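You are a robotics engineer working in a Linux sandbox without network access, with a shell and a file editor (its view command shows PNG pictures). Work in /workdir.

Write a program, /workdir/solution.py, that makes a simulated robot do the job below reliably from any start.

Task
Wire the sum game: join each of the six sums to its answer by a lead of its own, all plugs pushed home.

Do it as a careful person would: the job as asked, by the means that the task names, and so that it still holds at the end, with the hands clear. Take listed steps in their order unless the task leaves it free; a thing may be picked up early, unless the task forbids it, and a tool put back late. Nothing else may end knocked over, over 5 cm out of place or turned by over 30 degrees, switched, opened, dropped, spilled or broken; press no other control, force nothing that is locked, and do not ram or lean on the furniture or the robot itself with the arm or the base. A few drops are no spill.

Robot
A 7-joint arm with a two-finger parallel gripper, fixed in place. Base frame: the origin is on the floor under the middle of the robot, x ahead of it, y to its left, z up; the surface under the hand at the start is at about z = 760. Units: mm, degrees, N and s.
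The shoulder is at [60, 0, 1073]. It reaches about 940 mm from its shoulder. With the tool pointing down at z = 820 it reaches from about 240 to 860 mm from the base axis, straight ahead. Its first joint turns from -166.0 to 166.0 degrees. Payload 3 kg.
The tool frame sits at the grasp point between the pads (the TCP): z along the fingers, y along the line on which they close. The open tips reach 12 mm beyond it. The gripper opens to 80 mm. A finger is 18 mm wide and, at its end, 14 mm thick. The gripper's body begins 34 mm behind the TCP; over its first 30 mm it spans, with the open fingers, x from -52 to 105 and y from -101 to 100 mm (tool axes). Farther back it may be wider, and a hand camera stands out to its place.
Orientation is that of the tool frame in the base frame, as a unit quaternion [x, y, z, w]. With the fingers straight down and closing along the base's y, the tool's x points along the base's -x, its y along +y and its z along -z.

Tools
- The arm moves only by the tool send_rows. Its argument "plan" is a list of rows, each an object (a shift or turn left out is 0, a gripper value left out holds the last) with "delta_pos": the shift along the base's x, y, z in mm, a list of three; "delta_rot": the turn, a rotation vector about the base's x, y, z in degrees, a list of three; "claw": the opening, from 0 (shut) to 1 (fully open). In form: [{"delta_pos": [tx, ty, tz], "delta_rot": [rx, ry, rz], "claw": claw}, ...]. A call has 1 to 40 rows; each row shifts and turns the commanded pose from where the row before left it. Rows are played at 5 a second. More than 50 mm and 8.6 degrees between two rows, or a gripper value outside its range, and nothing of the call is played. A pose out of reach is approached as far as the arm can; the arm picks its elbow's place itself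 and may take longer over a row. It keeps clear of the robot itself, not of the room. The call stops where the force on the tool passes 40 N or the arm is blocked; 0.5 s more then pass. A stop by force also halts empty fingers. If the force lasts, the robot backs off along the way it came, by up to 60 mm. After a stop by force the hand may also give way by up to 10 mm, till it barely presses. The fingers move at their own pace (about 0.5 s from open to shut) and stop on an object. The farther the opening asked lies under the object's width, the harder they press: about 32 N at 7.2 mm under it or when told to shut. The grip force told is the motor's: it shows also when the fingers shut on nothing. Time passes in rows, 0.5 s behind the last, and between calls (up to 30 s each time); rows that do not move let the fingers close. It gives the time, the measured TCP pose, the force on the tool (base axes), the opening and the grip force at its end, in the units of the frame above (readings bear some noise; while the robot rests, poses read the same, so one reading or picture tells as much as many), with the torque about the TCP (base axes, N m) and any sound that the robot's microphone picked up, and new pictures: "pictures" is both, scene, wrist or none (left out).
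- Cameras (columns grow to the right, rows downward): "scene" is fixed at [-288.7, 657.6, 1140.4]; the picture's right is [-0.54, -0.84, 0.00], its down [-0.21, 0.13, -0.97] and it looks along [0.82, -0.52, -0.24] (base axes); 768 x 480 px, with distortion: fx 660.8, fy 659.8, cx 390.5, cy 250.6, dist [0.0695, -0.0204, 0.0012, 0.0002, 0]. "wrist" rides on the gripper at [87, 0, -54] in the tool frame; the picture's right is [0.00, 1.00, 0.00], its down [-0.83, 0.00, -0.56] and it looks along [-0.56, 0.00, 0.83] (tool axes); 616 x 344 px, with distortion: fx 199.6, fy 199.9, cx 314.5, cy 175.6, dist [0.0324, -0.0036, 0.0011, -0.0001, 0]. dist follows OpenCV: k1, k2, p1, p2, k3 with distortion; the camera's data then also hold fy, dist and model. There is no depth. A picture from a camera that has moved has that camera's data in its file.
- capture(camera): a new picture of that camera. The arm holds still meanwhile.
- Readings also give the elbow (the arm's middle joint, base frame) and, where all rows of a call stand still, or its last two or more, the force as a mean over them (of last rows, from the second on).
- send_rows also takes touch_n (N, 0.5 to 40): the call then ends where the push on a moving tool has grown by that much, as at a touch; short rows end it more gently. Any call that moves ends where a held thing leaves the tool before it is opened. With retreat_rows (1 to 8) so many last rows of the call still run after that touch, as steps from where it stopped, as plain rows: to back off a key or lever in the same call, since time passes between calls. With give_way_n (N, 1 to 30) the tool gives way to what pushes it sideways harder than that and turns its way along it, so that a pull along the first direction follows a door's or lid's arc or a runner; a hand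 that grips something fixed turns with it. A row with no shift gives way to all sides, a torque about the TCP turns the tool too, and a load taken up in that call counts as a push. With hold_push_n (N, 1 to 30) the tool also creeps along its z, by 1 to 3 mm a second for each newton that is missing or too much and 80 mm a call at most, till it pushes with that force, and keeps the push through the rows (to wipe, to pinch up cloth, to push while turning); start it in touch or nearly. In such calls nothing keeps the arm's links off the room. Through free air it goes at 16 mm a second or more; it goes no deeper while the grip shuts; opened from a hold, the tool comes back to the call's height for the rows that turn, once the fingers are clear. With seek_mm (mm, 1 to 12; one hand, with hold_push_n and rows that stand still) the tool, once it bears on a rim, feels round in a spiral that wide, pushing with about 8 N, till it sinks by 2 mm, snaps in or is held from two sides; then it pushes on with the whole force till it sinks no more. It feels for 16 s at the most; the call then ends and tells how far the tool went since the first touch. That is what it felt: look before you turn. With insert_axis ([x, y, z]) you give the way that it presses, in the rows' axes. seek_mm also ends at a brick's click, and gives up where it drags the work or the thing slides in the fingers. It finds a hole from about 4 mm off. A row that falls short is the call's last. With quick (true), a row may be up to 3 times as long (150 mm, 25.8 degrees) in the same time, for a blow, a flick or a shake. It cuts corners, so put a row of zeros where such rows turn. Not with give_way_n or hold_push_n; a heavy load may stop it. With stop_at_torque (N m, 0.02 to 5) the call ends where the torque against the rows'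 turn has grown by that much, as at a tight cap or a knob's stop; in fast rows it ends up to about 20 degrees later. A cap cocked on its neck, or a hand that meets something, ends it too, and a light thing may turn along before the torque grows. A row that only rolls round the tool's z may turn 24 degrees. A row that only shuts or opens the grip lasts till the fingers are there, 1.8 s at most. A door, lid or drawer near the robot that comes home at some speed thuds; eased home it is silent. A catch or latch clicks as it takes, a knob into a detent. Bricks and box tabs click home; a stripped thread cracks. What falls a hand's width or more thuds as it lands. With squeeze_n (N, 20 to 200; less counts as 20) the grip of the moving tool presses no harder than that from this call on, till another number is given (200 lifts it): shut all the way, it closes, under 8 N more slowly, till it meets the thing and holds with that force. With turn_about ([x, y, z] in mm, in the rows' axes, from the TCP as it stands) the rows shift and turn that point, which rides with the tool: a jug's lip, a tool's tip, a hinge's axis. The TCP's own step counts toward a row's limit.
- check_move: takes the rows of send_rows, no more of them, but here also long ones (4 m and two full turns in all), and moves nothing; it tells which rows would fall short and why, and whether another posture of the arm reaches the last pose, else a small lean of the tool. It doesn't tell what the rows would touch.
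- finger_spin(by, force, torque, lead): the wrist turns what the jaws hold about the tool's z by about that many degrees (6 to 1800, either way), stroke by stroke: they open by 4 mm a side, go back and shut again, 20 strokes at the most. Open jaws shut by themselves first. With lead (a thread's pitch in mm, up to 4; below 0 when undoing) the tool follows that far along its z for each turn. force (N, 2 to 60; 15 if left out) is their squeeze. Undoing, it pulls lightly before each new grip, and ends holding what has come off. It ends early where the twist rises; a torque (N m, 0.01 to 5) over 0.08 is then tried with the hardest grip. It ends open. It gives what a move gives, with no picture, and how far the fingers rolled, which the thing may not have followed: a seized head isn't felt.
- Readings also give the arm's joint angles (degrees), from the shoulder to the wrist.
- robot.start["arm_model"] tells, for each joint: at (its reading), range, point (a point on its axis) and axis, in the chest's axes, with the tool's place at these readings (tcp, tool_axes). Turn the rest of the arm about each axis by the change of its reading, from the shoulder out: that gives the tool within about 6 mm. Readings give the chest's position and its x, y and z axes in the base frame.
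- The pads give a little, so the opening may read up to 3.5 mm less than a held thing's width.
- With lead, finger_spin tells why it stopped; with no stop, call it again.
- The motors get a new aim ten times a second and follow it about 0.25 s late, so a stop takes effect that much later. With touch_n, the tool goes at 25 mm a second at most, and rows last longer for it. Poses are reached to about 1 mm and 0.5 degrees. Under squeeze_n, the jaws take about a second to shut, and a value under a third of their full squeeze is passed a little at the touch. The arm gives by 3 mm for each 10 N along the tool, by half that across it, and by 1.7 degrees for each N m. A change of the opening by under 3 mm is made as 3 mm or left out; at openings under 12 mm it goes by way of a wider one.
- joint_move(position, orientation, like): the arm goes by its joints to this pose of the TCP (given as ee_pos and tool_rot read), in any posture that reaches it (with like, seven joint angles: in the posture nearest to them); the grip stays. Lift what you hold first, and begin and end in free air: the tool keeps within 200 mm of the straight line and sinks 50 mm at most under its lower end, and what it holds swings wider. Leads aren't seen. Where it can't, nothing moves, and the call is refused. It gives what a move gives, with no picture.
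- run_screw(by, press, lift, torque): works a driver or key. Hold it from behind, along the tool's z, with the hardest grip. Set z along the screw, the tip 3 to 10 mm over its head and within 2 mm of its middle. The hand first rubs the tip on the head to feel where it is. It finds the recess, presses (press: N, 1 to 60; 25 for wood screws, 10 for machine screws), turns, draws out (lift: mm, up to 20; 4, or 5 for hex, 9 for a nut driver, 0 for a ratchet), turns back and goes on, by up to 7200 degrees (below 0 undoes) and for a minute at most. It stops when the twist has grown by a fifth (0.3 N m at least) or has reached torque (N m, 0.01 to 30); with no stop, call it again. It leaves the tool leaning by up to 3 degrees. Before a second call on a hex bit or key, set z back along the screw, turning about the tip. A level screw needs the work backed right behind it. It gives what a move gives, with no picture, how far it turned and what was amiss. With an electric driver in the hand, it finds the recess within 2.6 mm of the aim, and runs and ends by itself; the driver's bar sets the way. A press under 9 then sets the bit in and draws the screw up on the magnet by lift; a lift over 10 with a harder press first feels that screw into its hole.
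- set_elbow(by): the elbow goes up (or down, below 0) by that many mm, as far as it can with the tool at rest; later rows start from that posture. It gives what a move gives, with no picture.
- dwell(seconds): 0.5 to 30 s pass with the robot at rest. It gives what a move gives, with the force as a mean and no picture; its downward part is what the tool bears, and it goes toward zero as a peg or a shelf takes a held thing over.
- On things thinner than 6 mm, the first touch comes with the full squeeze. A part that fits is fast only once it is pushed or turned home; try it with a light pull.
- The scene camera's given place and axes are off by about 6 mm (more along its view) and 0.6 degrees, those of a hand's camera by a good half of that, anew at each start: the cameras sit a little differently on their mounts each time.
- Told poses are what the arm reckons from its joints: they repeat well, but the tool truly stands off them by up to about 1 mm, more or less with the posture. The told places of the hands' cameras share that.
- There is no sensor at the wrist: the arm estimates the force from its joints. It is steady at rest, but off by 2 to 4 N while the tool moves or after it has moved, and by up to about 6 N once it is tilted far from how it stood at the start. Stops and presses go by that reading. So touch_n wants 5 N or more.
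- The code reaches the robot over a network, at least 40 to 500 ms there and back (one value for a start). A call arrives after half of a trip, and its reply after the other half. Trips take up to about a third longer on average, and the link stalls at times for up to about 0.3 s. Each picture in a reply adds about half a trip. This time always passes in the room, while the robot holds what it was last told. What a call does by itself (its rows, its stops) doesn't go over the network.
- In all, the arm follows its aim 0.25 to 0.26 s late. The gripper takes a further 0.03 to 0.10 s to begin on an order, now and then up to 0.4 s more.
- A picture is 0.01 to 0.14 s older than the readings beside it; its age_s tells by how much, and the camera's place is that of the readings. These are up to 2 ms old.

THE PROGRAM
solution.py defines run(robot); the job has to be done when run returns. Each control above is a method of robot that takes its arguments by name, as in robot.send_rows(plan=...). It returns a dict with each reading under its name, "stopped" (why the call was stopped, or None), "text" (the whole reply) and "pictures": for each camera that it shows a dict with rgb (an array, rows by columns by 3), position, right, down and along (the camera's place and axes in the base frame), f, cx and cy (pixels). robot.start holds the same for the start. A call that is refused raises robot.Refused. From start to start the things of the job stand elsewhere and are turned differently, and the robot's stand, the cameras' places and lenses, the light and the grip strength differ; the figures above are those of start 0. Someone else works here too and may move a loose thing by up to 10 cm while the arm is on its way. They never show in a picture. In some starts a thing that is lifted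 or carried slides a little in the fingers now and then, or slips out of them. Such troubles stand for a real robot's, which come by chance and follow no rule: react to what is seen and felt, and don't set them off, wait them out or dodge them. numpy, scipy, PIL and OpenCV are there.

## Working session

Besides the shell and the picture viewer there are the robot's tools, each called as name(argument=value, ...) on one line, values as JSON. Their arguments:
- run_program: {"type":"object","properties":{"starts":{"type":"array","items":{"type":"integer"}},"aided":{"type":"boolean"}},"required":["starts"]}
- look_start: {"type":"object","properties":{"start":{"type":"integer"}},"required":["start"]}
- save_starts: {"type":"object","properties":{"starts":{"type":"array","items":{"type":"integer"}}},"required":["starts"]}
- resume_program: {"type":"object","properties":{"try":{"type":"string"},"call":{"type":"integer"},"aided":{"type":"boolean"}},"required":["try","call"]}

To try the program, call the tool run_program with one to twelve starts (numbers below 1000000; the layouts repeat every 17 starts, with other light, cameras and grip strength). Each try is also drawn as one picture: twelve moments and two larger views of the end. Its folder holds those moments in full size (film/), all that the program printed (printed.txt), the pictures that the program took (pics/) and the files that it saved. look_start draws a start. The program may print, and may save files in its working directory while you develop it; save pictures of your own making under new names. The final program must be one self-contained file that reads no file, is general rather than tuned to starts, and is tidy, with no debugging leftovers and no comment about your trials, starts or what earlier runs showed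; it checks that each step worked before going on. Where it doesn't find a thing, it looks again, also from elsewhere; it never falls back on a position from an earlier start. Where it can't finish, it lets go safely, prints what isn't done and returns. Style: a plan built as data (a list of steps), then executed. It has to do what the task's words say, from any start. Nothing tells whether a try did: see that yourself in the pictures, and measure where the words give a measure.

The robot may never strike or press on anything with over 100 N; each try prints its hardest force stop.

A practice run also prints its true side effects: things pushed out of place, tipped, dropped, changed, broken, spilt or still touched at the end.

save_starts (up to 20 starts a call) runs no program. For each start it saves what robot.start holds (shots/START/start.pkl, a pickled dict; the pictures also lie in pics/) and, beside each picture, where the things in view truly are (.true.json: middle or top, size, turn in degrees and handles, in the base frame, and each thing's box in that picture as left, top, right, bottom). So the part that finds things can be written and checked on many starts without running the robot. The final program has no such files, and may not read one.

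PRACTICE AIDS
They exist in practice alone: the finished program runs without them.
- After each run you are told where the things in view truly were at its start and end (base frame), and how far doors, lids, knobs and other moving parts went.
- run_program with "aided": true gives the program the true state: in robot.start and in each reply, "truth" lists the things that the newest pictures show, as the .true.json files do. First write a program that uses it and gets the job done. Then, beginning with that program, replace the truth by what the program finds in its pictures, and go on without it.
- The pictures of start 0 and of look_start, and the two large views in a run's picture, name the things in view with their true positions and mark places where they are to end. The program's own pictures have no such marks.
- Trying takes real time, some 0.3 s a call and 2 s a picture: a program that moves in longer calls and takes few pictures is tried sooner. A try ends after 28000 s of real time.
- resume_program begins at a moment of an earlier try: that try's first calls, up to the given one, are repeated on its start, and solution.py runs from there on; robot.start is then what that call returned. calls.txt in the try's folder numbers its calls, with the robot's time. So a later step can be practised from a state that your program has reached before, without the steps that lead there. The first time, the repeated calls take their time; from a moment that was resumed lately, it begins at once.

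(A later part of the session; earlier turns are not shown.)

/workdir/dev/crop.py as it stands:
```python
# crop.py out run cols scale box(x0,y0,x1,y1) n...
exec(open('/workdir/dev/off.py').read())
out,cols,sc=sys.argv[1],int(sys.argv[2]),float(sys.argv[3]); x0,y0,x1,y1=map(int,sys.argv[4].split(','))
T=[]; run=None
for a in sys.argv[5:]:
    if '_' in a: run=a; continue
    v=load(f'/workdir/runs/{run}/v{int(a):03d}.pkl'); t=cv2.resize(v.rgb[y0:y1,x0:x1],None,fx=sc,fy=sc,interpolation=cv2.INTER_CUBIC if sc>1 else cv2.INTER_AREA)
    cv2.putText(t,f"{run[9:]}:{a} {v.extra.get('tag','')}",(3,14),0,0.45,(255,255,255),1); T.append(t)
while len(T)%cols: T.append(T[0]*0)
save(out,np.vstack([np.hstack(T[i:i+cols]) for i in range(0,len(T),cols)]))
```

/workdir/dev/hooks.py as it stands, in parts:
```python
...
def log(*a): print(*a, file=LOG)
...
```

```bash
cd /workdir; python3 dev/sum.py $(ls runs | grep ^016)
```

```text
--- 016_start0
 pick#27(-126,-206,90 g45/0) ins12#51 a0.3 m0 s-0.9 P0.2 T11.2
 pick#89(-101,-294,-137 g40/0) ins1#110 a1.1 m0 s-0.5 P0.2 T11.2
 pick#152(-126,205,-90 g45/0) ins6#176 a-0.4 m0 s0.2 P0.3 T11.2
 pick#216(-98,293,140 g40/0) ins2#237 a2.2 m1 s0.6 P0.4 T10.2
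 pick#281(-51,205,-90 g45/0) ins0#305 a-23.8 !!the plug does not stand straight in the fingers DOWN
 pick#318(-88,338,74 g15/180) DOWN pick#333(-37,335,107 g45/8) ins0#357 a-13.5 !!the plug does not stand straight in the fingers DOWN
 pick#372 !!no plug of the lead is seen where it can be taken pick#388 !!no plug of the lead is seen where it can be taken pick#404 !!no plug of the lead is seen where it can be taken pick#420 !!no plug of the lead is seen where it can be taken pick#436(25,206,-91 g45/16) ins7#460 a-0.4 m0 s0.3 P0.5 T11.2
 pick#499(-135,318,110 g15/12) DOWN pick#518(-32,303,140 g45/0) ins5#540 a-5.0 m0 s3.1 P0.4 T11.2
 pick#576(-50,-206,90 g45/0) ins11#600 a-1.6 m0 s-0.9 P0.4 T11.2
 pick#638(-106,-323,-131 g45/0) ins4#659 a-2.8 m0 s-4.6 P-8.0 T11.2 !!the plug is not home
 pick#700(28,-206,89 g45/-8) ins3#727 a-0.0 !!the arm fell short of a pose
--- 016_start1
 pick#27(-125,-205,89 g45/0) ins12#51 a0.7 m0 s0.2 P-0.2 T10.1
 pick#91(-97,-307,-144 g45/0) ins1#112 a-2.6 m0 s-0.9 P-0.4 T10.1
 pick#153(-126,206,-91 g45/0) ins6#177 a0.8 m0 s0.4 P-0.2 T10.1
 pick#217(-97,298,137 g40/0) ins2#238 a-1.0 m0 s-4.9 P-0.5 T10.1
 pick#281(-51,206,-91 g45/0) ins0#305 a-23.5 !!the plug does not stand straight in the fingers DOWN
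 pick#318(-76,316,88 g45/8) ins0#342 a-16.6 !!the plug does not stand straight in the fingers DOWN
 pick#357(-96,323,48 g15/0) DOWN pick#373(-111,271,134 g45/0) ins0#398 a-16.7 !!the plug does not stand straight in the fingers DOWN
 pick#413(-119,275,139 g45/0) ins10#437 a0.0 !!the pin did not meet the box DOWN
 pick#461(-44,-326,-169 g45/-8) !!the plug is no longer held by its body DOWN pick#488(-122,-306,-161 g35/-24) !!the fingers did not close on the plug alone pick#501(25,206,-91 g45/8) ins7#525 a0.1 m0 s-5.9 P-0.4 T10.1
 pick#567(-137,314,116 g45/0) ins5#588 a-2.4 m0 s-1.1 P-4.8 T10.1 !!the plug is not home
 pick#626(-79,-199,96 g45/0) ins11#651 a-3.1 m0 s3.2 P-0.5 T10.1
 pick#686(-100,-329,-133 g45/0) !!something is in the way of the hand pick#697 !!no plug of the lead is seen where it can be taken pick#713 !!no plug of the lead is seen where it can be taken pick#729(-186,-157,103 g45/0) !!the plug is not where it was seen pick#739(-186,-157,105 g45/0) !!the plug is not where it was seen pick#755(-457,61,85 g45/0) !!the arm fell short of a pose pick#760 !!the arm fell short of a pose pick#762 !!the arm fell short of a pose pick#764 !!the arm fell short of a pose
--- 016_start13
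 pick#27(-126,-206,90 g45/0) ins12#51 a0.7 m0 s-3.5 P-0.4 T10.6
 pick#93(-91,-315,-139 g45/0) ins1#114 a-1.9 m0 s-3.3 P-0.7 T10.6
 pick#156(-126,206,-90 g45/0) ins6#180 a2.1 m4x a2.5 m4 s1.3 P-0.7 T10.6
 pick#249(-93,308,122 g40/0) ins2#270 a0.3 m0 s-0.4 P-0.4 T10.6
 pick#312(-51,206,-91 g45/8) ins0#336 a-1.1 m0 s-0.6 P-8.0 T10.6 !!the plug is not home
 pick#376(-80,309,140 g45/0) ins10#397 a-2.6 m0 s-1.1 P-0.6 T10.6
 pick#439(25,206,-90 g35/24) ins7#463 a6.9 m1 s4.0 P-5.9 T10.6 !!the plug is not home
 pick#510(-112,320,108 g45/0) ins5#531 a-0.1 m0 s-1.0 P-0.5 T9.6
 pick#573(-50,-206,90 g45/0) ins11#597 a1.7 m3 s0.6 P-0.5 T10.6
 pick#654(-103,-318,-129 g45/0) ins4#675 a-1.6 m0 s-4.3 P-0.7 T10.6
 pick#721(26,-206,89 g45/-8) ins3#745 a-15.0 !!the plug does not stand straight in the fingers DOWN
 pick#758(-260,-229,-100 g45/0) !!the plug does not lie still pick#771(-536,-219,45 g45/0) !!the arm fell short of a pose pick#776 !!the arm fell short of a pose pick#778 !!the arm fell short of a pose pick#780 !!the arm fell short of a pose
--- 016_start2
 pick#27(-126,-207,89 g45/0) ins12#51 a-0.8 m0 s-0.8 P0.6 T11.4
 pick#89(-88,-316,-140 g45/0) ins1#110 a-2.6 m0 s-0.4 P0.4 T11.4
 pick#148(-126,206,-90 g45/0) ins6#172 a-0.4 m0 s-1.3 P0.2 T11.4
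 pick#212(-84,307,138 g40/0) ins2#234 a-2.2 m0 s4.2 P0.5 T11.4
 pick#273(-51,201,-88 g45/0) ins0#297 a-23.3 !!the plug does not stand straight in the fingers DOWN
 pick#310(-85,332,91 g45/16) ins0#334 a-16.6 !!the plug does not stand straight in the fingers DOWN
 pick#347(-40,307,-170 g35/24) ins0#371 a-15.0 !!the plug does not stand straight in the fingers DOWN
 pick#385(-116,328,170 g45/0) ins10#409 a-0.1 m0 s-0.8 P0.3 T11.4
 pick#449(24,206,-91 g45/8) ins7#473 a-1.5 m0 s1.0 P0.4 T11.4
 pick#517(-96,317,102 g45/0) ins5#538 a-3.3 m0 s-0.5 P0.3 T11.4
 pick#574(-50,-206,90 g45/0) ins11#598 a1.1 m0 s0.0 P0.4 T11.4
 pick#637(-99,-325,-128 g45/0) ins4#658 a-1.7 m0 s1.6 UNSEATED a6.8 m4x a4.3 m5 s-0.5 UNSEATED a8.3 m9x !!the pin does not find the hole DOWN
 pick#768(-91,-262,-177 g45/-8) ins4#789 a-1.9 m0 s0.1 P0.3 T11.4
 pick#827(26,-206,90 g45/-8) ins3#854 a-20.0 !!the plug does not stand straight in the fingers DOWN
 pick#867(-208,-246,-112 g45/0) !!the plug is not where it was seen pick#874(-282,-64,44 g45/0) !!the arm fell short of a pose pick#879(-498,-221,-155 g45/0) !!the arm fell short of a pose pick#884 !!the arm fell short of a pose pick#886 !!the arm fell short of a pose
--- 016_start5
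 pick#27(-126,-206,90 g45/0) ins12#51 a-0.3 m0 s0.3 P0.6 T11.4
 pick#89(-93,-298,-131 g40/0) ins1#110 a-0.4 m0 s-0.3 P0.5 T11.4
 pick#150(-126,206,-90 g45/0) ins6#174 a-1.1 m0 s-0.7 P0.7 T11.4
 pick#217(-86,295,140 g40/0) ins2#239 a-2.2 m0 s2.1 P0.5 T11.4
 pick#276(-50,200,-86 g45/16) ins0#300 a-23.9 !!the plug does not stand straight in the fingers DOWN
 pick#313(-82,329,97 g35/16) ins0#337 a-12.1 !!the plug does not stand straight in the fingers DOWN
 pick#351(-104,334,148 g45/-8) ins0#378 a-10.2 m4x a-12.6 !!the plug does not stand straight in the fingers DOWN
 pick#418(-116,287,-174 g40/-24) ins10#442 a2.3 m0 s2.2 P0.8 T11.4
 pick#484(25,206,-90 g0/0) DOWN pick#499(-122,296,146 g45/0) ins7#523 a-2.8 m0 s-0.5 P3.1 P3.3 P2.8 T8.4 !!the plug is not home
 pick#595(-126,301,97 g45/16) ins5#616 a-1.6 m0 s-2.6 P-5.1 T11.4 !!the plug is not home
 pick#656(-50,-206,90 g45/0) ins11#680 a-1.9 m1 s-0.7 P0.5 T10.4
 pick#723(-101,-322,-128 g45/0) ins4#744 a-2.6 m0 s-0.3 P0.7 T11.4
 pick#797(26,-206,89 g45/-8) ins3#824 a-1.5 m0 s3.6 UNSEATED a4.4 m4x a1.7 m4 s4.5 UNSEATED a5.3 m8x !!the pin does not find the hole DOWN
 pick#929(-1,-235,-4 g15/168) DOWN pick#944(-119,-269,-123 g45/0) ins3#968 a-0.1 m0 s-2.2 UNSEATED a4.3 m3 s-0.4 P0.1
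 pick#1043(4,-197,-23 g0/156) DOWN pick#1058(-18,-305,-84 g45/0) ins9#1079 a-0.8 m0 s0.1 P0.9
--- 016_start7
 pick#27(-126,-206,90 g45/0) ins12#51 a-1.6 m0 s-1.8 P0.2 T11.2
 pick#92(-97,-298,-142 g40/0) ins1#113 a-0.1 m0 s-1.3 P0.2 T10.2
 pick#153(-126,206,-91 g45/0) ins6#177 a-2.5 m0 s-1.0 P0.2 T11.2
 pick#219(-96,301,129 g40/0) ins2#240 a-1.0 m0 s-0.3 P0.6 T11.2
 pick#280(-50,206,-91 g45/0) ins0#304 a-23.9 !!the plug does not stand straight in the fingers DOWN
 pick#317(-83,333,75 g15/180) DOWN pick#332(-43,293,133 g40/0) ins0#356 a-14.3 !!the plug does not stand straight in the fingers DOWN
 pick#371 !!no plug of the lead is seen where it can be taken pick#387 !!no plug of the lead is seen where it can be taken pick#403 !!no plug of the lead is seen where it can be taken pick#419 !!no plug of the lead is seen where it can be taken pick#435(26,206,-90 g45/16) ins7#459 a-2.1 m0 s-0.4 P0.2 T11.2
 pick#499(-104,333,136 g45/-8) !!something is in the way of the hand pick#510(-102,336,132 g45/0) ins5#532 a-5.0 m4x a-4.4 m8x a-4.5 m12x a-5.0 m13 s4.0 s3.5 s3.1 UNSEATED !!the pin does not find the hole DOWN
 pick#658(-23,303,142 g45/0) ins5#679 a-2.3 m0 s-0.7 P-5.3 T11.2 !!the plug is not home
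 pick#716(-51,-205,90 g45/0) ins11#740 a-0.4 m0 s-1.2 P0.4 T11.2
 pick#779(-102,-321,-130 g45/0) ins4#800 a-2.1 m0 s-3.8 P0.2 T11.2
 pick#844(26,-205,89 g45/-8) ins3#868 a-19.9 !!the plug does not stand straight in the fingers DOWN
 pick#883(-258,-202,62 g45/0) !!the arm fell short of a pose pick#888(-433,-270,48 g45/0) !!the arm fell short of a pose pick#893 !!the arm fell short of a pose pick#895 !!the arm fell short of a pose pick#897 !!the arm fell short of a pose
```

```bash
cd /workdir && cat > dev/seg.sh <<'E'
#!/bin/sh
# seg.sh run from to : log between two call numbers
awk -v a=$2 -v b=$3 '/^   #/{n=substr($1,2)+0} n>=a && n<=b' /workdir/runs/$1/log.txt | sed 's/stopped in row \([0-9]*\): the force on the tool changed.*/TOUCH\1/; s/stopped in row \([0-9]*\): the held.*/LEFT\1/; s/, /,/g; s/  */ /g; s/ q\[[^]]*\]//; s/ t[0-9][0-9]* / /; s/ in tool//' | cut -c1-${4:-100}
E
chmod +x dev/seg.sh; dev/seg.sh 016_start0 298 313; dev/seg.sh 016_start13 738 755; grep -n "pic v" runs/016_start0/log.txt | awk '{print $2,$4}' | tr '\n' ' ' | cut -c1-1200
```

```text
 #298 n28 dz28.7 p[521.6,367.3,841.2] F[0.3,1.9,-1.3] w10.2 sq20 
 #299 n2 dz0.0 p[521.2,373.6,840.9] F[-0.8,-1.1,-1.5] w9.9 sq200 
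 #300 n4 dz40.0 p[521.2,373.0,881.2] F[-0.1,1.9,-3.4] w9.9 
 #302 pic v044 blue plug [-2.9 -0.7 21.1] tilt 6
 > fit_held Held([-3.5 0.8 30.1] a0.0 s0.93)
== lay_out [Lead5[-0.3 0.6],0] #302
 #303 n16 dz238.1 p[434.1,520.7,1118.4] F[-1.4,-1.4,-1.5] w9.9 
 #305 n21 dz-203.6 p[548.5,380.3,914.8] F[-0.6,-1.1,0.4] w9.9 
== insert [Lead5[-0.3 0.6],0] #305
 #306 n7 dz-46.6 p[594.4,329.9,868.6] F[-1.6,0.2,-0.6] w10.2 
 #308 pic v045 blue plug [-2.6 -0.7 20.5] tilt 6
 > fit_held Held([-3.5 -1.5 23.4] a0.0 s0.96)
 > follow_box 0.24
 #309 n4 dz-19.4 p[593.1,330.0,850.1] F[-2.0,-0.8,4.1] w10.2 
 #310 n2 dz-3.0 p[593.3,330.4,850.2] F[-3.7,-1.8,9.0] w10.2 
 #312 pic v046 blue plug [-2.9 -0.5 21.2] tilt 6
 #313 n1 dz5.6 p[592.6,329.8,851.2] F[-1.2,-2.2,0.3] w9.9 
 > gauged Held([-13.9 -0.3 31.5] a-23.8 s0.00)
!! the first plug for 3+4=7: the plug does not stand straight in the fingers
 #738 n28 dz28.6 p[479.8,404.6,843.5] F[2.4,-0.9,-1.3] w10.8 sq20 
 #739 n3 dz0.0 p[483.8,400.9,843.3] F[-0.4,-0.7,-0.4] w10.5 sq200 
 #740 n4 dz40.0 p[483.3,400.4,884.0] F[-0.8,-0.8,-1.3] w10.5 
 #742 pic v095
 > fit_held Held([-3.5 -0.5 32.4] a-0.0 s0.94)
== lay_out [Lead2[0. 0.],3] #742
 #743 n15 dz236.2 p[523.9,237.8,1119.7] F[0.1,0.0,-2.5] w10.5 
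 #745 n21 dz-203.9 p[472.6,410.9,916.1] F[-1.2,-0.3,-0.1] w10.5 
== insert [Lead2[0. 0.],3] #745
 #746 n8 dz-45.5 p[433.5,552.5,871.2] F[-0.1,-1.0,0.0] w10.5 
 #748 pic v096
 > fit_held Held([-3.5 -2.7 26.5] a0.0 s0.71)
 > follow_box 0.58
 #749 n4 dz-17.9 p[434.4,555.7,852.6] F[-0.6,-0.9,-0.8] w10.5 
 #750 n2 dz-3.0 p[434.5,555.7,851.9] F[-1.7,-2.1,4.0] w10.5 
 #752 pic v097
 #753 n1 dz4.1 p[434.5,555.3,854.1] F[-1.1,-0.4,-0.7] w10.5 
 > gauged Held([-10. -3.2 32.4] a-15.0 s0.00)
!! the first plug for 8+7=15: the plug does not stand straight in the fingers
 #754 n4 dz40.0 p[434.7,554.8,893.3] F[-0.2,-0.9,-1.9] w10.5 
== put_down [Lead2[0. 0.],3] #754
 > free_spot Plug([-116.2 -267.5] z-29.5 h-115 s0.00)
 #755 n28 dz-78.9 p[496.7,294.7,814.7] F[-1.1,-1.7,-2.0] w10.5 
#3 v000 #6 v001 #9 v002 #12 v003 #15 v004 #18 v005 #21 v006 #24 v007 #27 v008 #30 v009 #33 v010 #41 v011 #48 v012 #54 v013 #65 v014 #75 v015 #89 v016 #92 v017 #95 v018 #103 v019 #110 v020 #113 v021 #123 v022 #136 v023 #152 v024 #155 v025 #158 v026 #166 v027 #173 v028 #179 v029 #189 v030 #201 v031 #216 v032 #219 v033 #222 v034 #230 v035 #237 v036 #240 v037 #248 v038 #266 v039 #281 v040 #284 v041 #287 v042 #295 v043 #302 v044 #308 v045 #312 v046 #321 v047 #324 v048 #336 v049 #339 v050 #347 v051 #354 v052 #360 v053 #366 v054 #375 v055 #378 v056 #381 v057 #384 v058 #387 v059 #391 v060 #394 v061 #397 v062 #400 v063 #403 v064 #407 v065 #410 v066 #413 v067 #416 v068 #419 v069 #423 v070 #426 v071 #429 v072 #432 v073 #435 v074 #439 v075 #442 v076 #450 v077 #457 v078 #463 v079 #472 v080 #484 v081 #499 v082 #502 v083 #505 v084 #508 v085 #521 v086 #524 v087 #533 v088 #540 v089 #543 v090 #550 v091 #561 v092 #576 v093 #579 v094 #582 v095 #590 v096 #597 v097 #603 v098 #611 v099 #624 v100 #638 v101 #641 v102 #644 v103 #652 v104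 #659 v105 #662 v106 #672 v107 #686 v108 #699 v109 #703 v110 #706 v111 #709 v112 #717 v113 #724 v114 #730 v115 
```

```bash
cd /workdir && python3 dev/crop.py a 4 2 215,100,415,300 016_start0 45 46 54 115 016_start13 96 97 016_start2 46 016_start7 46
```

```text
(no output)
```

View /workdir/v/a.png

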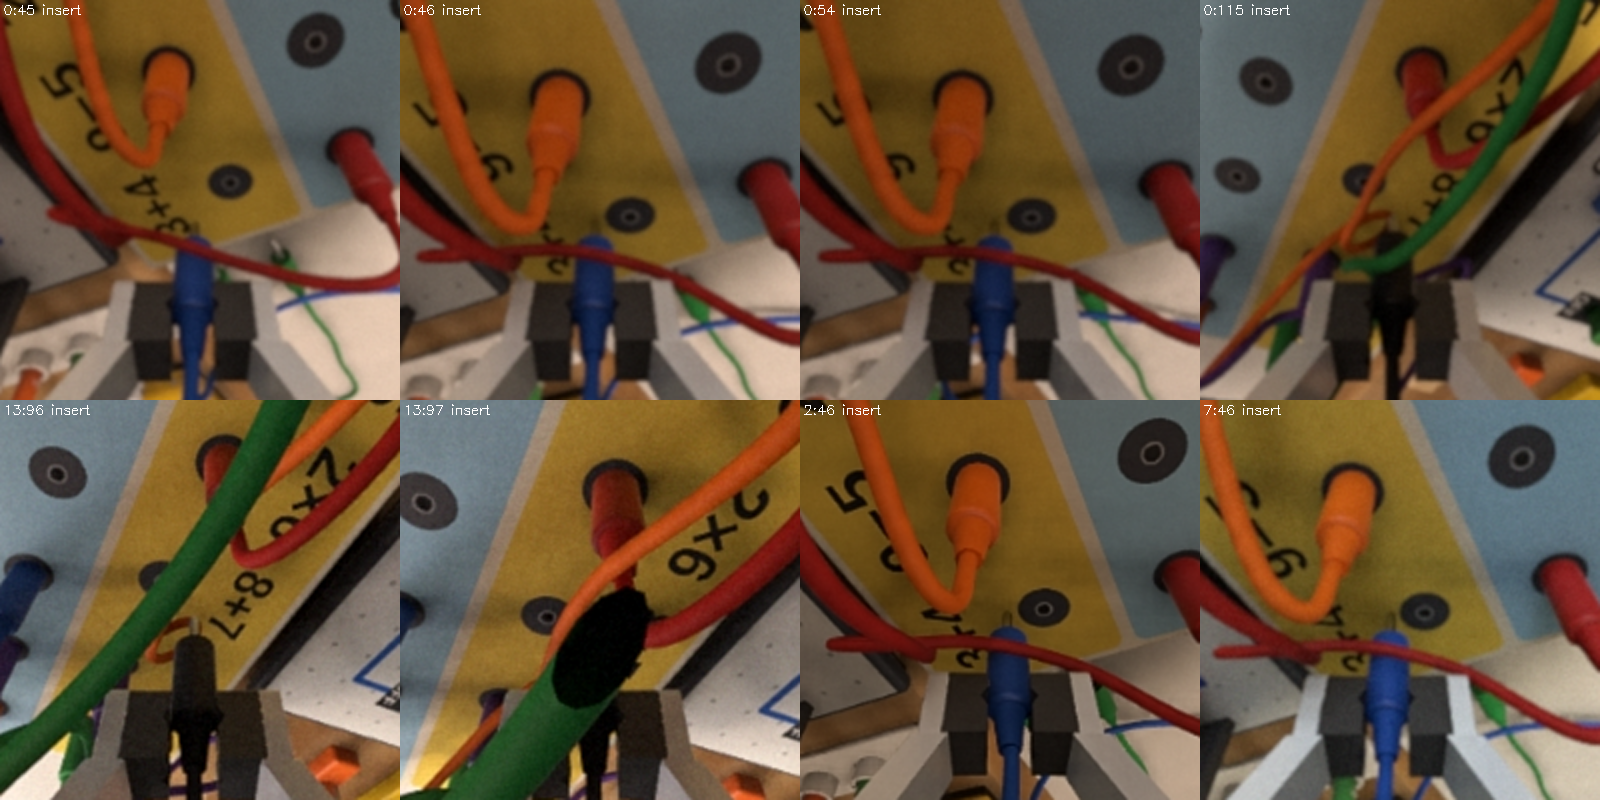

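```bash
cd /workdir && dev/seg.sh 016_start0 678 699 80; echo; dev/seg.sh 016_start13 357 376 80; echo; dev/seg.sh 016_start5 538 566 80
```

```text
 #678 n2 dz-1.2 p[584.4,146.7,846.9] F[-0.8,1.7,2.2] w10.6 
 #679 n2 dz-3.5 p[584.2,145.8,844.8] F[3.6,-0.6,3.1] w10.6 
 #680 n2 dz-3.5 p[584.2,145.7,841.6] F[0.0,1.9,7.3] w10.6 
 #681 n2 dz-2.9 p[584.1,145.6,840.3] F[-0.2,1.6,9.6] w10.6 
 #682 n1 dz-1.9 p[584.1,145.8,838.4] F[0.8,0.5,9.8] w10.6 
 #683 n1 dz-1.8 p[584.4,145.8,837.2] F[-0.2,0.9,9.9] w10.6 
 #684 n2 dz4.1 p[584.3,145.9,837.2] F[2.0,-1.4,3.6] w10.6 
 > PUSH 12.0 -4.6
 #686 pic v108 purple plug [-3.9 0.6 20.2] tilt 1
 > fit_standing Plug([ 21.5 -74. ] z0.5 h180 s0.82)
 > seat True
 #687 n2 dz0.0 p[584.2,145.9,836.6] F[-0.5,-0.9,2.2] w14.5 
== press [Lead1[0.3 0.6],4] #687
 #688 n4 dz13.6 p[583.7,146.5,850.1] F[-0.1,-0.1,-1.5] w14.5 
 #689 n2 dz0.0 p[583.3,146.2,850.8] F[1.1,-0.8,-1.6] w8.9 sq20 
 #690 n2 dz-3.5 p[583.2,145.2,847.1] F[0.0,-0.1,0.2] w8.9 
 #691 n2 dz-3.5 p[583.3,145.4,843.8] F[0.0,-0.6,1.9] w8.9 
 #692 n2 dz-3.5 p[584.0,146.0,843.3] F[0.3,0.0,8.5] w9.2 
 #693 n2 dz-3.5 p[584.1,145.8,842.2] F[1.1,-1.9,13.8] w9.2 
 #694 n2 dz-3.5 p[583.1,145.0,833.8] F[4.6,0.6,0.3] w12.9 
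 #695 n1 dz0.9 p[583.6,145.1,833.7] F[-1.1,-1.2,3.5] w11.2 
 > PUSH 32.0 -8.0
 #696 n2 dz0.0 p[584.2,145.8,833.7] F[0.1,0.6,0.9] w15.2 
 #697 n5 dz57.0 p[584.1,145.3,889.9] F[-0.7,-0.5,-0.3] w15.2 
 #699 pic v109
 > fit_standing Plug([ 21.1 -73.7] z-0.1 h180 s0.69)
 > TRUE purple plug [ 0.4 -0.5 11.2] 1
!! the second plug for 18/2=9: the plug is not home

 #357 n2 dz-3.5 p[329.7,639.3,842.6] F[2.0,-1.2,5.4] w10.5 
 #358 n2 dz-3.5 p[329.7,639.3,842.1] F[0.5,-4.5,10.1] w10.5 
 #359 n1 dz-1.5 p[329.9,639.7,841.8] F[0.4,-4.9,12.1] w10.5 
 #360 n3 dz6.7 p[329.9,639.8,841.8] F[0.9,-1.7,0.3] w10.5 
 > PUSH 12.0 -0.6
 #362 pic v048 blue plug [-3.3 -0.3 20.8] tilt 0
 > fit_standing Plug([ 22.4 122.6] z3.3 h135 s0.78)
 > seat True
 #363 n2 dz0.0 p[330.0,639.8,841.9] F[0.1,-2.2,-0.3] w14.6 
== press [Lead5[-0.4 0.6],0] #363
 #364 n3 dz9.6 p[330.1,639.9,851.3] F[-0.5,-1.0,-2.1] w14.6 
 #365 n2 dz0.0 p[330.2,640.0,851.3] F[-0.4,-1.1,-2.0] w9.0 sq20 
 #366 n2 dz-3.5 p[329.5,639.1,848.1] F[-0.4,-0.1,0.0] w9.0 
 #367 n2 dz-3.5 p[329.9,639.7,847.4] F[-1.3,-1.1,3.5] w9.0 
 #368 n2 dz-3.5 p[329.7,640.2,847.1] F[-0.2,0.0,9.9] w9.3 
 #369 n2 dz-3.5 p[330.1,640.2,846.5] F[-0.2,-0.5,15.2] w8.1 
 #370 n2 dz-3.5 p[329.7,637.7,834.4] F[0.4,-0.1,0.2] w11.2 LEFT2
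 #371 n1 dz0.0 p[329.7,638.7,834.6] F[0.6,-3.9,-0.7] w11.2 
 > PUSH 32.0 -8.0
 #372 n2 dz0.0 p[329.7,638.7,834.8] F[0.4,0.2,-0.5] w15.2 
 #373 n5 dz57.0 p[329.7,639.6,891.3] F[-1.8,0.3,-2.5] w15.2 
 #375 pic v049
 > fit_standing Plug([ 21.8 122.6] z-0.3 h135 s0.64)
 > TRUE blue plug [-0.7 -0.1 10.6] 1
!! the first plug for 3+4=7: the plug is not home
 #376 n4 dz40.0 p[329.3,639.8,931.2] F[0.9,-1.6,-2.1] w15.2 
== pick [Lead5[-0.4 0.6]] #376

 #538 n1 dz0.1 p[592.7,329.7,852.9] F[-0.9,0.6,-0.5] w10.6 
 #539 n1 dz-0.0 p[592.7,329.6,853.0] F[-0.9,0.5,-0.5] w10.6 
 #540 n3 dz-4.5 p[592.5,329.6,848.7] F[0.1,0.4,1.2] w10.6 
 > PROBES 0 [] hit [-0.2 0.2]
 #541 n2 dz-0.7 p[592.6,330.1,848.3] F[-0.6,-2.5,3.4] w10.6 
 #542 n2 dz-3.5 p[592.4,330.6,846.4] F[-0.2,-2.3,6.8] w10.6 
 #543 n2 dz-3.5 p[592.4,330.2,843.2] F[1.9,-1.3,5.7] w10.6 
 #544 n2 dz-3.5 p[592.4,331.1,842.2] F[-1.7,-0.8,10.2] w10.6 
 #545 n2 dz-2.2 p[592.7,331.0,841.2] F[-2.4,-1.1,13.2] w10.6 
 #546 n1 dz-0.9 p[592.7,331.5,841.1] F[-1.4,-1.8,14.0] w10.6 
 #547 n3 dz6.9 p[592.9,331.5,841.1] F[-0.6,-0.3,3.9] w10.6 
 > PUSH 12.0 -0.5
 #549 pic v077 green plug [-3.5 -0. 21.1] tilt 1
 > fit_standing Plug([-22.1 84.2] z4.1 h180 s0.94)
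 > seat True
 #550 n2 dz0.0 p[592.7,331.4,840.7] F[0.3,1.0,0.7] w15.4 
== press [Lead3[-0.7 -0.5],7] #550
 #551 n3 dz9.5 p[592.7,330.8,850.2] F[-0.3,1.3,-1.4] w15.4 
 #552 n2 dz0.0 p[592.9,330.9,850.4] F[-0.3,1.4,-1.5] w8.7 sq20 
 #553 n2 dz-3.5 p[592.3,330.3,847.6] F[0.3,1.1,0.4] w9.0 
 #554 n2 dz-3.5 p[592.7,331.0,847.3] F[-0.1,0.8,6.3] w8.7 
 #555 n2 dz-3.5 p[592.9,330.9,846.8] F[0.1,0.4,12.7] w8.7 
 #556 n2 dz-3.5 p[593.0,331.0,846.5] F[-1.1,-0.3,16.8] w8.7 
 #557 n2 dz-3.5 p[592.3,330.9,845.4] F[0.0,-0.6,23.0] w8.7 
 #558 n2 dz-3.1 p[592.8,331.0,845.2] F[-1.8,-0.8,28.4] w8.7 
 #559 n1 dz-0.9 p[592.7,331.6,846.0] F[-1.1,0.1,3.4] w9.0 stopped in row 1: the 
 #560 n2 dz-3.5 p[592.8,330.8,845.8] F[-1.7,0.6,10.3] w9.2 
 #561 n2 dz-3.5 p[592.2,330.7,845.4] F[-2.6,0.5,17.6] w9.2 
 #562 n2 dz-3.5 p[591.8,330.9,844.8] F[-4.5,-0.9,23.1] w9.7 
 #563 n2 dz-3.1 p[591.7,330.8,844.8] F[-3.5,-0.6,26.8] w9.7 
 #564 n1 dz-1.5 p[591.7,330.8,844.7] F[-4.5,-1.4,30.7] w9.7 
 #565 n6 dz13.8 p[593.8,331.0,846.8] F[-2.6,1.1,7.4] w9.0 
 > PUSH 32.0 3.1
 #566 n2 dz0.0 p[593.7,330.9,846.9] F[-1.2,0.9,-1.5] w15.0 
```

```bash
cd /workdir && ls && wc -l src/*.py dev/*.py && cat src/a_core.py
```

```text
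__pycache__
dev
pics
runs
shots
solution.py
src
start0
v
   355 src/a_core.py
   155 src/b_box.py
    58 src/c_read.py
   192 src/d_plugs.py
   148 src/e_bench.py
   347 src/f_work.py
    54 src/g_run.py
    15 dev/_state.py
    42 dev/cal0.py
    10 dev/crop.py
    25 dev/e1.py
    18 dev/e10.py
    26 dev/e2.py
    34 dev/e3.py
    13 dev/e4.py
    15 dev/e5.py
    30 dev/e6.py
    34 dev/e7.py
    34 dev/e8.py
    35 dev/e9.py
     2 dev/first2.py
     3 dev/first4.py
    97 dev/hooks.py
    82 dev/lib0.py
    28 dev/mk_state.py
    20 dev/off.py
    26 dev/sum.py
    31 dev/sweep.py
    16 dev/t1.py
    25 dev/t2.py
    19 dev/t3.py
     8 dev/t4.py
    18 dev/t5.py
     5 dev/t6.py
    12 dev/t_spot.py
    12 dev/tile.py
    16 dev/vis.py
    19 dev/x1.py
    15 dev/x2.py
  2094 total
"""Wire the sum game: read the sums, then join each one to its answer by a lead.

A plug lies flat but has to go in upright. It is taken by its rear with the hand
leaning, stood up in the fingers by stroking its pin along an end wall of the box,
felt into its socket and pressed home on its shoulder. Units: mm, degrees, N.
"""
import itertools
import operator
import re
from dataclasses import dataclass, field

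import cv2
import numpy as np
from scipy import ndimage
from scipy.optimize import least_squares
from scipy.spatial import ConvexHull
from scipy.spatial.transform import Rotation

UP = np.array([0.0, 0.0, 1.0])
TABLE_Z = 760.0

# The box, in its own frame: x towards the sums, y along the rows to the left.
BOX_HALF = np.array([74.0, 153.0])
BOX_HEIGHT = 35.5
SUMS, ANSWERS = range(6), range(6, 13)
SOCKETS = np.array([(22.0, 49.0 * (2.5 - i)) for i in range(6)]
                   + [(-22.0, 42.0 * (3 - i)) for i in range(7)])
LABELS = SOCKETS + [(31.0 if i in SUMS else -31.0, 0.0) for i in range(13)]
DISC_RADIUS = 8.0
MAT_HALF = np.array([124.0, 415.0])

# A lead: pin, body and strain relief of each plug, and the cord between them.
PIN, BODY, RELIEF, BODY_RADIUS = 14.0, 25.0, 10.0, 6.0
CORD = 330.0

# The hand, in the tool frame.
FINGERTIP, PAD_HALF = 12.0, 9.0
WRIST_BACK, WRIST_REACH = 210.0, 782.0
SHOULDER = np.array([60.0, 0.0, 1073.0])
FULL_OPENING = 80.0


class Trouble(Exception):
    """A step did not work out; it may be tried again."""


def unit(vector):
    vector = np.asarray(vector, float)
    return vector / np.linalg.norm(vector)


def level(heading):
    """The horizontal unit vector of a heading."""
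    return np.array([np.cos(np.radians(heading)), np.sin(np.radians(heading)), 0.0])


def heading_of(vector):
    return float(np.degrees(np.arctan2(vector[1], vector[0])))


def wrap(angle):
    return (angle + 180.0) % 360.0 - 180.0


def tool_axes(heading, tilt):
    """Tool axes with the camera towards a heading; a positive tilt lifts the camera side."""
    ahead, sin, cos = level(heading), np.sin(np.radians(tilt)), np.cos(np.radians(tilt))
    x, z = ahead * cos + UP * sin, ahead * sin - UP * cos
    return np.column_stack([x, np.cross(z, x), z])


@dataclass
class Pose:
    """A place of the TCP, with the heading of the camera side and the hand's tilt."""
    position: np.ndarray
    heading: float
    tilt: float = 0.0

    @property
    def axes(self):
        return tool_axes(self.heading, self.tilt)

    @property
    def wrist(self):
        return self.position - WRIST_BACK * self.axes[:, 2]

    @property
    def roll(self):
        """About what the last joint reads in this pose."""
        return wrap(heading_of(self.wrist - SHOULDER) + 225.0 - self.heading) - 45.0

    @property
    def unwound_heading(self):
        """The heading, counted in such a way that turning to it stays within the last joint's range."""
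        return heading_of(self.wrist - SHOULDER) + 180.0 - self.roll

    @property
    def feasible(self):
        """Within reach and within the last joint's range, and with the wrist not stretched straight."""
        outward = self.wrist - SHOULDER
        lean = self.tilt * np.cos(np.radians(self.heading - heading_of(outward)))
        return np.linalg.norm(outward) < WRIST_REACH and -195.0 < self.roll < 108.0 and lean < 16.0

    def shifted(self, shift):
        return Pose(self.position + shift, self.heading, self.tilt)


@dataclass
class Frame:
    """A level frame: its origin and the heading of its x axis."""
    origin: np.ndarray
    heading: float

    @property
    def axes(self):
        return np.array([level(self.heading), level(self.heading + 90.0)])

    def world(self, xy, height=0.0):
        return self.origin + np.asarray(xy, float) @ self.axes + height * UP

    def local(self, point):
        return (np.asarray(point, float) - self.origin) @ self.axes.T

    def lifted(self, height):
        return Frame(self.origin + height * UP, self.heading)


def fit_frame(local, world):
    """The level frame that best carries points of its own onto world points."""
    a, b = local - local.mean(0), (world - world.mean(0))[:, :2]
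    heading = np.degrees(np.arctan2(np.sum(a[:, 0] * b[:, 1] - a[:, 1] * b[:, 0]), np.sum(a * b)))
    turned = Frame(np.zeros(3), heading)
    return Frame(world.mean(0) - turned.world(local.mean(0)), heading)


class View:
    """A wrist picture with its camera. `mount` corrects the told camera pose: a shift and a turn."""

    def __init__(self, picture, reading, mount):
        self.picture = picture
        self.rgb = picture["rgb"]
        self.tcp = np.array(reading["ee_pos"], float)
        self.tool = Rotation.from_quat(reading["tool_rot"]).as_matrix()
        self.opening = reading["grip_width"]
        self.remount(mount)

    def remount(self, mount):
        told = np.column_stack([self.picture[axis] for axis in ("right", "down", "along")])
        self.position = np.asarray(self.picture["position"], float) + told @ mount[:3]
        self.axes = told @ Rotation.from_rotvec(np.radians(mount[3:6])).as_matrix()

    def project(self, points):
        """Pixels of world points; far outside the picture for points out of view."""
        x, y, z = np.moveaxis((np.asarray(points, float) - self.position) @ self.axes, -1, 0)
        z = np.maximum(z, 0.3 * np.hypot(x, y) + 1e-6)
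        x, y = x / z, y / z
        k1, k2, p1, p2, k3 = self.picture["dist"]
        r2 = x * x + y * y
        bend = np.minimum(r2, 4.0)
        gain = 1 + bend * (k1 + bend * (k2 + bend * k3))
        u = x * gain + 2 * p1 * x * y + p2 * (r2 + 2 * x * x)
        v = y * gain + p1 * (r2 + 2 * y * y) + 2 * p2 * x * y
        return np.stack([self.picture["cx"] + self.picture["f"] * u,
                         self.picture["cy"] + self.picture["fy"] * v], -1)

    def from_tool(self, points):
        return self.tcp + np.asarray(points, float) @ self.tool.T

    def clear(self):
        """1 where the picture is not covered by the fingers."""
        mask = np.ones(self.rgb.shape[:2], np.float32)
        gap = self.opening / 2
        tip = list(itertools.product((-11, 11), (gap - 1, gap + 17), (-10, 14)))
        root = list(itertools.product((-12, 14), (gap + 8, gap + 36), (-36, -22)))
        for side, part in itertools.product((-1, 1), (tip, tip[::2] + root)):
            corners = self.project(self.from_tool(np.array(part) * (1, side, 1)))
            cv2.fillConvexPoly(mask, cv2.convexHull(corners.astype(np.int32)), 0.0)
        return mask

    def sample(self, image, points):
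        """An image's values at a grid of world points; 0 out of view."""
        pixels = self.project(points).astype(np.float32)
        return cv2.remap(image.astype(np.float32), pixels[..., 0], pixels[..., 1], cv2.INTER_LINEAR)


class Sheet:
    """A grid of points on a level frame, laid out like a map: x up, y to the left."""

    def __init__(self, frame, half, step, centre=(0.0, 0.0)):
        self.frame, self.step = frame, step
        count = np.round(np.asarray(half, float) / step).astype(int)
        self.corner = np.asarray(centre, float) + count * step
        self.shape = tuple(2 * count + 1)
        self.xy = self.local(np.stack(np.indices(self.shape), -1))
        self.points = frame.world(self.xy)

    def local(self, cells):
        return self.corner - np.asarray(cells, float) * self.step

    def cells(self, xy):
        return (self.corner - np.asarray(xy, float)) / self.step


class Arm:
    """Moves the hand through poses and keeps the latest readings."""

    def __init__(self, robot):
        self.robot = robot
        self.reading = robot.start
        self.aim = self.pose
        self.mount = np.zeros(6)

    @property
    def position(self):
        return np.array(self.reading["ee_pos"], float)

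    @property
    def axes(self):
        return Rotation.from_quat(self.reading["tool_rot"]).as_matrix()

    @property
    def pose(self):
        x, y, z = self.axes.T
        return Pose(self.position, heading_of(np.cross(UP, y)) + 0.0, float(np.degrees(np.arctan2(x[2], -z[2]))))

    @property
    def opening(self):
        return self.reading["grip_width"]

    @property
    def force(self):
        return np.array(self.reading["contact_force"], float)

    @property
    def lag(self):
        """How far the hand stays above its aim. It gives by about 1 mm for each 3 N that it bears."""
        return self.position[2] - self.aim.position[2]

    def rows(self, poses, step):
        """Rows that lead through the poses, at most `step` mm each."""
        rows, last, axes = [], self.aim, self.aim.axes
        if Rotation.from_matrix(axes @ self.axes.T).magnitude() > np.radians(2.0):
            axes = self.axes
        for pose in poses:
            shift = pose.position - last.position
            turn, lean = pose.unwound_heading - last.unwound_heading, pose.tilt - last.tilt
            count = int(np.ceil(max(np.linalg.norm(shift) / step, np.hypot(turn, lean) / 8.0, 1e-6)))
            for part in np.arange(1, count + 1) / count:
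                following = tool_axes(last.heading + part * turn, last.tilt + part * lean)
                rotation = np.degrees(Rotation.from_matrix(following @ axes.T).as_rotvec())
                rotation *= min(1.0, 8.5 / (np.linalg.norm(rotation) + 1e-9))
                rows.append({"delta_pos": (shift / count).tolist(), "delta_rot": rotation.tolist()})
                axes = Rotation.from_rotvec(np.radians(rotation)).as_matrix() @ axes
            last = pose
        return rows

    def move(self, *poses, step=35.0, opening=None, **options):
        """Goes through the poses; True if it was not stopped on the way."""
        rows = self.rows(poses, step)
        if opening is not None:
            rows[0]["claw"] = opening / FULL_OPENING
        for first in range(0, len(rows), 40):
            self.reading = self.robot.send_rows(plan=rows[first:first + 40], **options)
            if self.reading["stopped"]:
                self.aim = self.pose
                return False
        self.aim = poses[-1]
        return True

    def go(self, *poses, **options):
        """Goes through the poses in free air."""
        if not self.move(*poses, **options):
            raise Trouble(f"the arm was stopped: {self.reading['stopped']}")
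        error = self.position - poses[-1].position
        self.aim = self.aim.shifted(0.5 * error)
        if np.linalg.norm(error) > 6.0:
            self.aim = self.pose
            raise Trouble("the arm fell short of a pose")

    def travel(self, goal, height, **options):
        """Goes to a goal by way of a height; wide turns are made with the hand upright."""
        start = self.aim
        first = start.shifted(UP * max(height - start.position[2], 0.0))
        last = goal.shifted(UP * max(height - goal.position[2], 0.0))
        poses = [first]
        if abs(goal.unwound_heading - start.unwound_heading) > 60.0:
            way = last.position - first.position
            poses += [Pose(first.position + 0.2 * way, start.heading, min(start.tilt, 10.0)),
                      Pose(first.position + 0.8 * way, goal.heading, min(goal.tilt, 10.0))]
        self.go(*poses, last, goal, **options)

    def lower(self, depth, force, step=1.5):
        """Lowers the hand till it meets a force; True if it did."""
        return not self.move(self.aim.shifted(-UP * depth), step=step, touch_n=force)

    def settle(self, pose):
        """Goes to a pose nearby, and corrects what it is off to the side."""
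        for _ in range(3):
            self.go(pose, step=6.0)
            if np.linalg.norm((self.position - pose.position)[:2]) < 0.35:
                break

    def sink(self, depth):
        """Lowers the aim, whatever the hand bears on."""
        self.move(self.aim.shifted(-UP * depth), step=2.0)

    def touch(self, depth):
        """Lowers the hand by single millimetres till it bears lightly on something; True if it does."""
        for _ in range(depth):
            if self.lag < 1.6:
                self.sink(1.0)
        return self.lag >= 1.6

    def push(self, force, floor, slant=0.2):
        """Pushes straight down till it bears a force or reaches a floor, then eases off; returns the height reached.

        The loaded arm creeps away from its base, which would jam a pin; `slant` and the felt side force undo that.
        """
        start, idle, aside = self.aim, self.force, np.zeros(3)
        inward = -unit(start.position * (1, 1, 0))
        for _ in range(14):
            load = self.force - idle
            if load[2] > force - 2.0 or self.position[2] < floor:
                break
            lag = self.lag + min((force - load[2]) / 2.4, 3.5)
            aside += 0.08 * load * (1, 1, 0)
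            self.move(start.shifted(aside + inward * slant * lag + UP * (self.position[2] - start.position[2] - lag)),
                      step=2.0)
        height = self.position[2]
        self.move(start.shifted(UP * (height - start.position[2])), step=2.5)
        return height

    def lift(self, height, **options):
        self.go(self.aim.shifted(UP * height), step=12.0, **options)

    def grip(self, opening, **options):
        self.reading = self.robot.send_rows(plan=[{"claw": opening / FULL_OPENING}, {}], **options)
        if self.reading["stopped"]:
            self.aim = self.pose

    def look(self):
        self.reading = self.robot.dwell(seconds=0.5)
        picture = self.robot.capture(camera="wrist")["pictures"]["wrist"]
        return View(picture, self.reading, self.mount)


def viewpoint(target, heading, distance, tilt=25.0):
    """A pose within reach whose camera looks at a point from a distance, well clear of the fingers."""
    in_tool = np.array([87.0, 0.0, -54.0]) + distance * unit([-0.42, 0.0, 0.91])
    for lean in np.arange(tilt, -11.0, -5.0):
        pose = Pose(np.asarray(target, float) - tool_axes(heading, lean) @ in_tool, heading, lean)
        if pose.feasible:
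            return pose
    outward = pose.wrist - SHOULDER
    return pose.shifted(unit(outward) * min(WRIST_REACH - np.linalg.norm(outward), 0.0))
```

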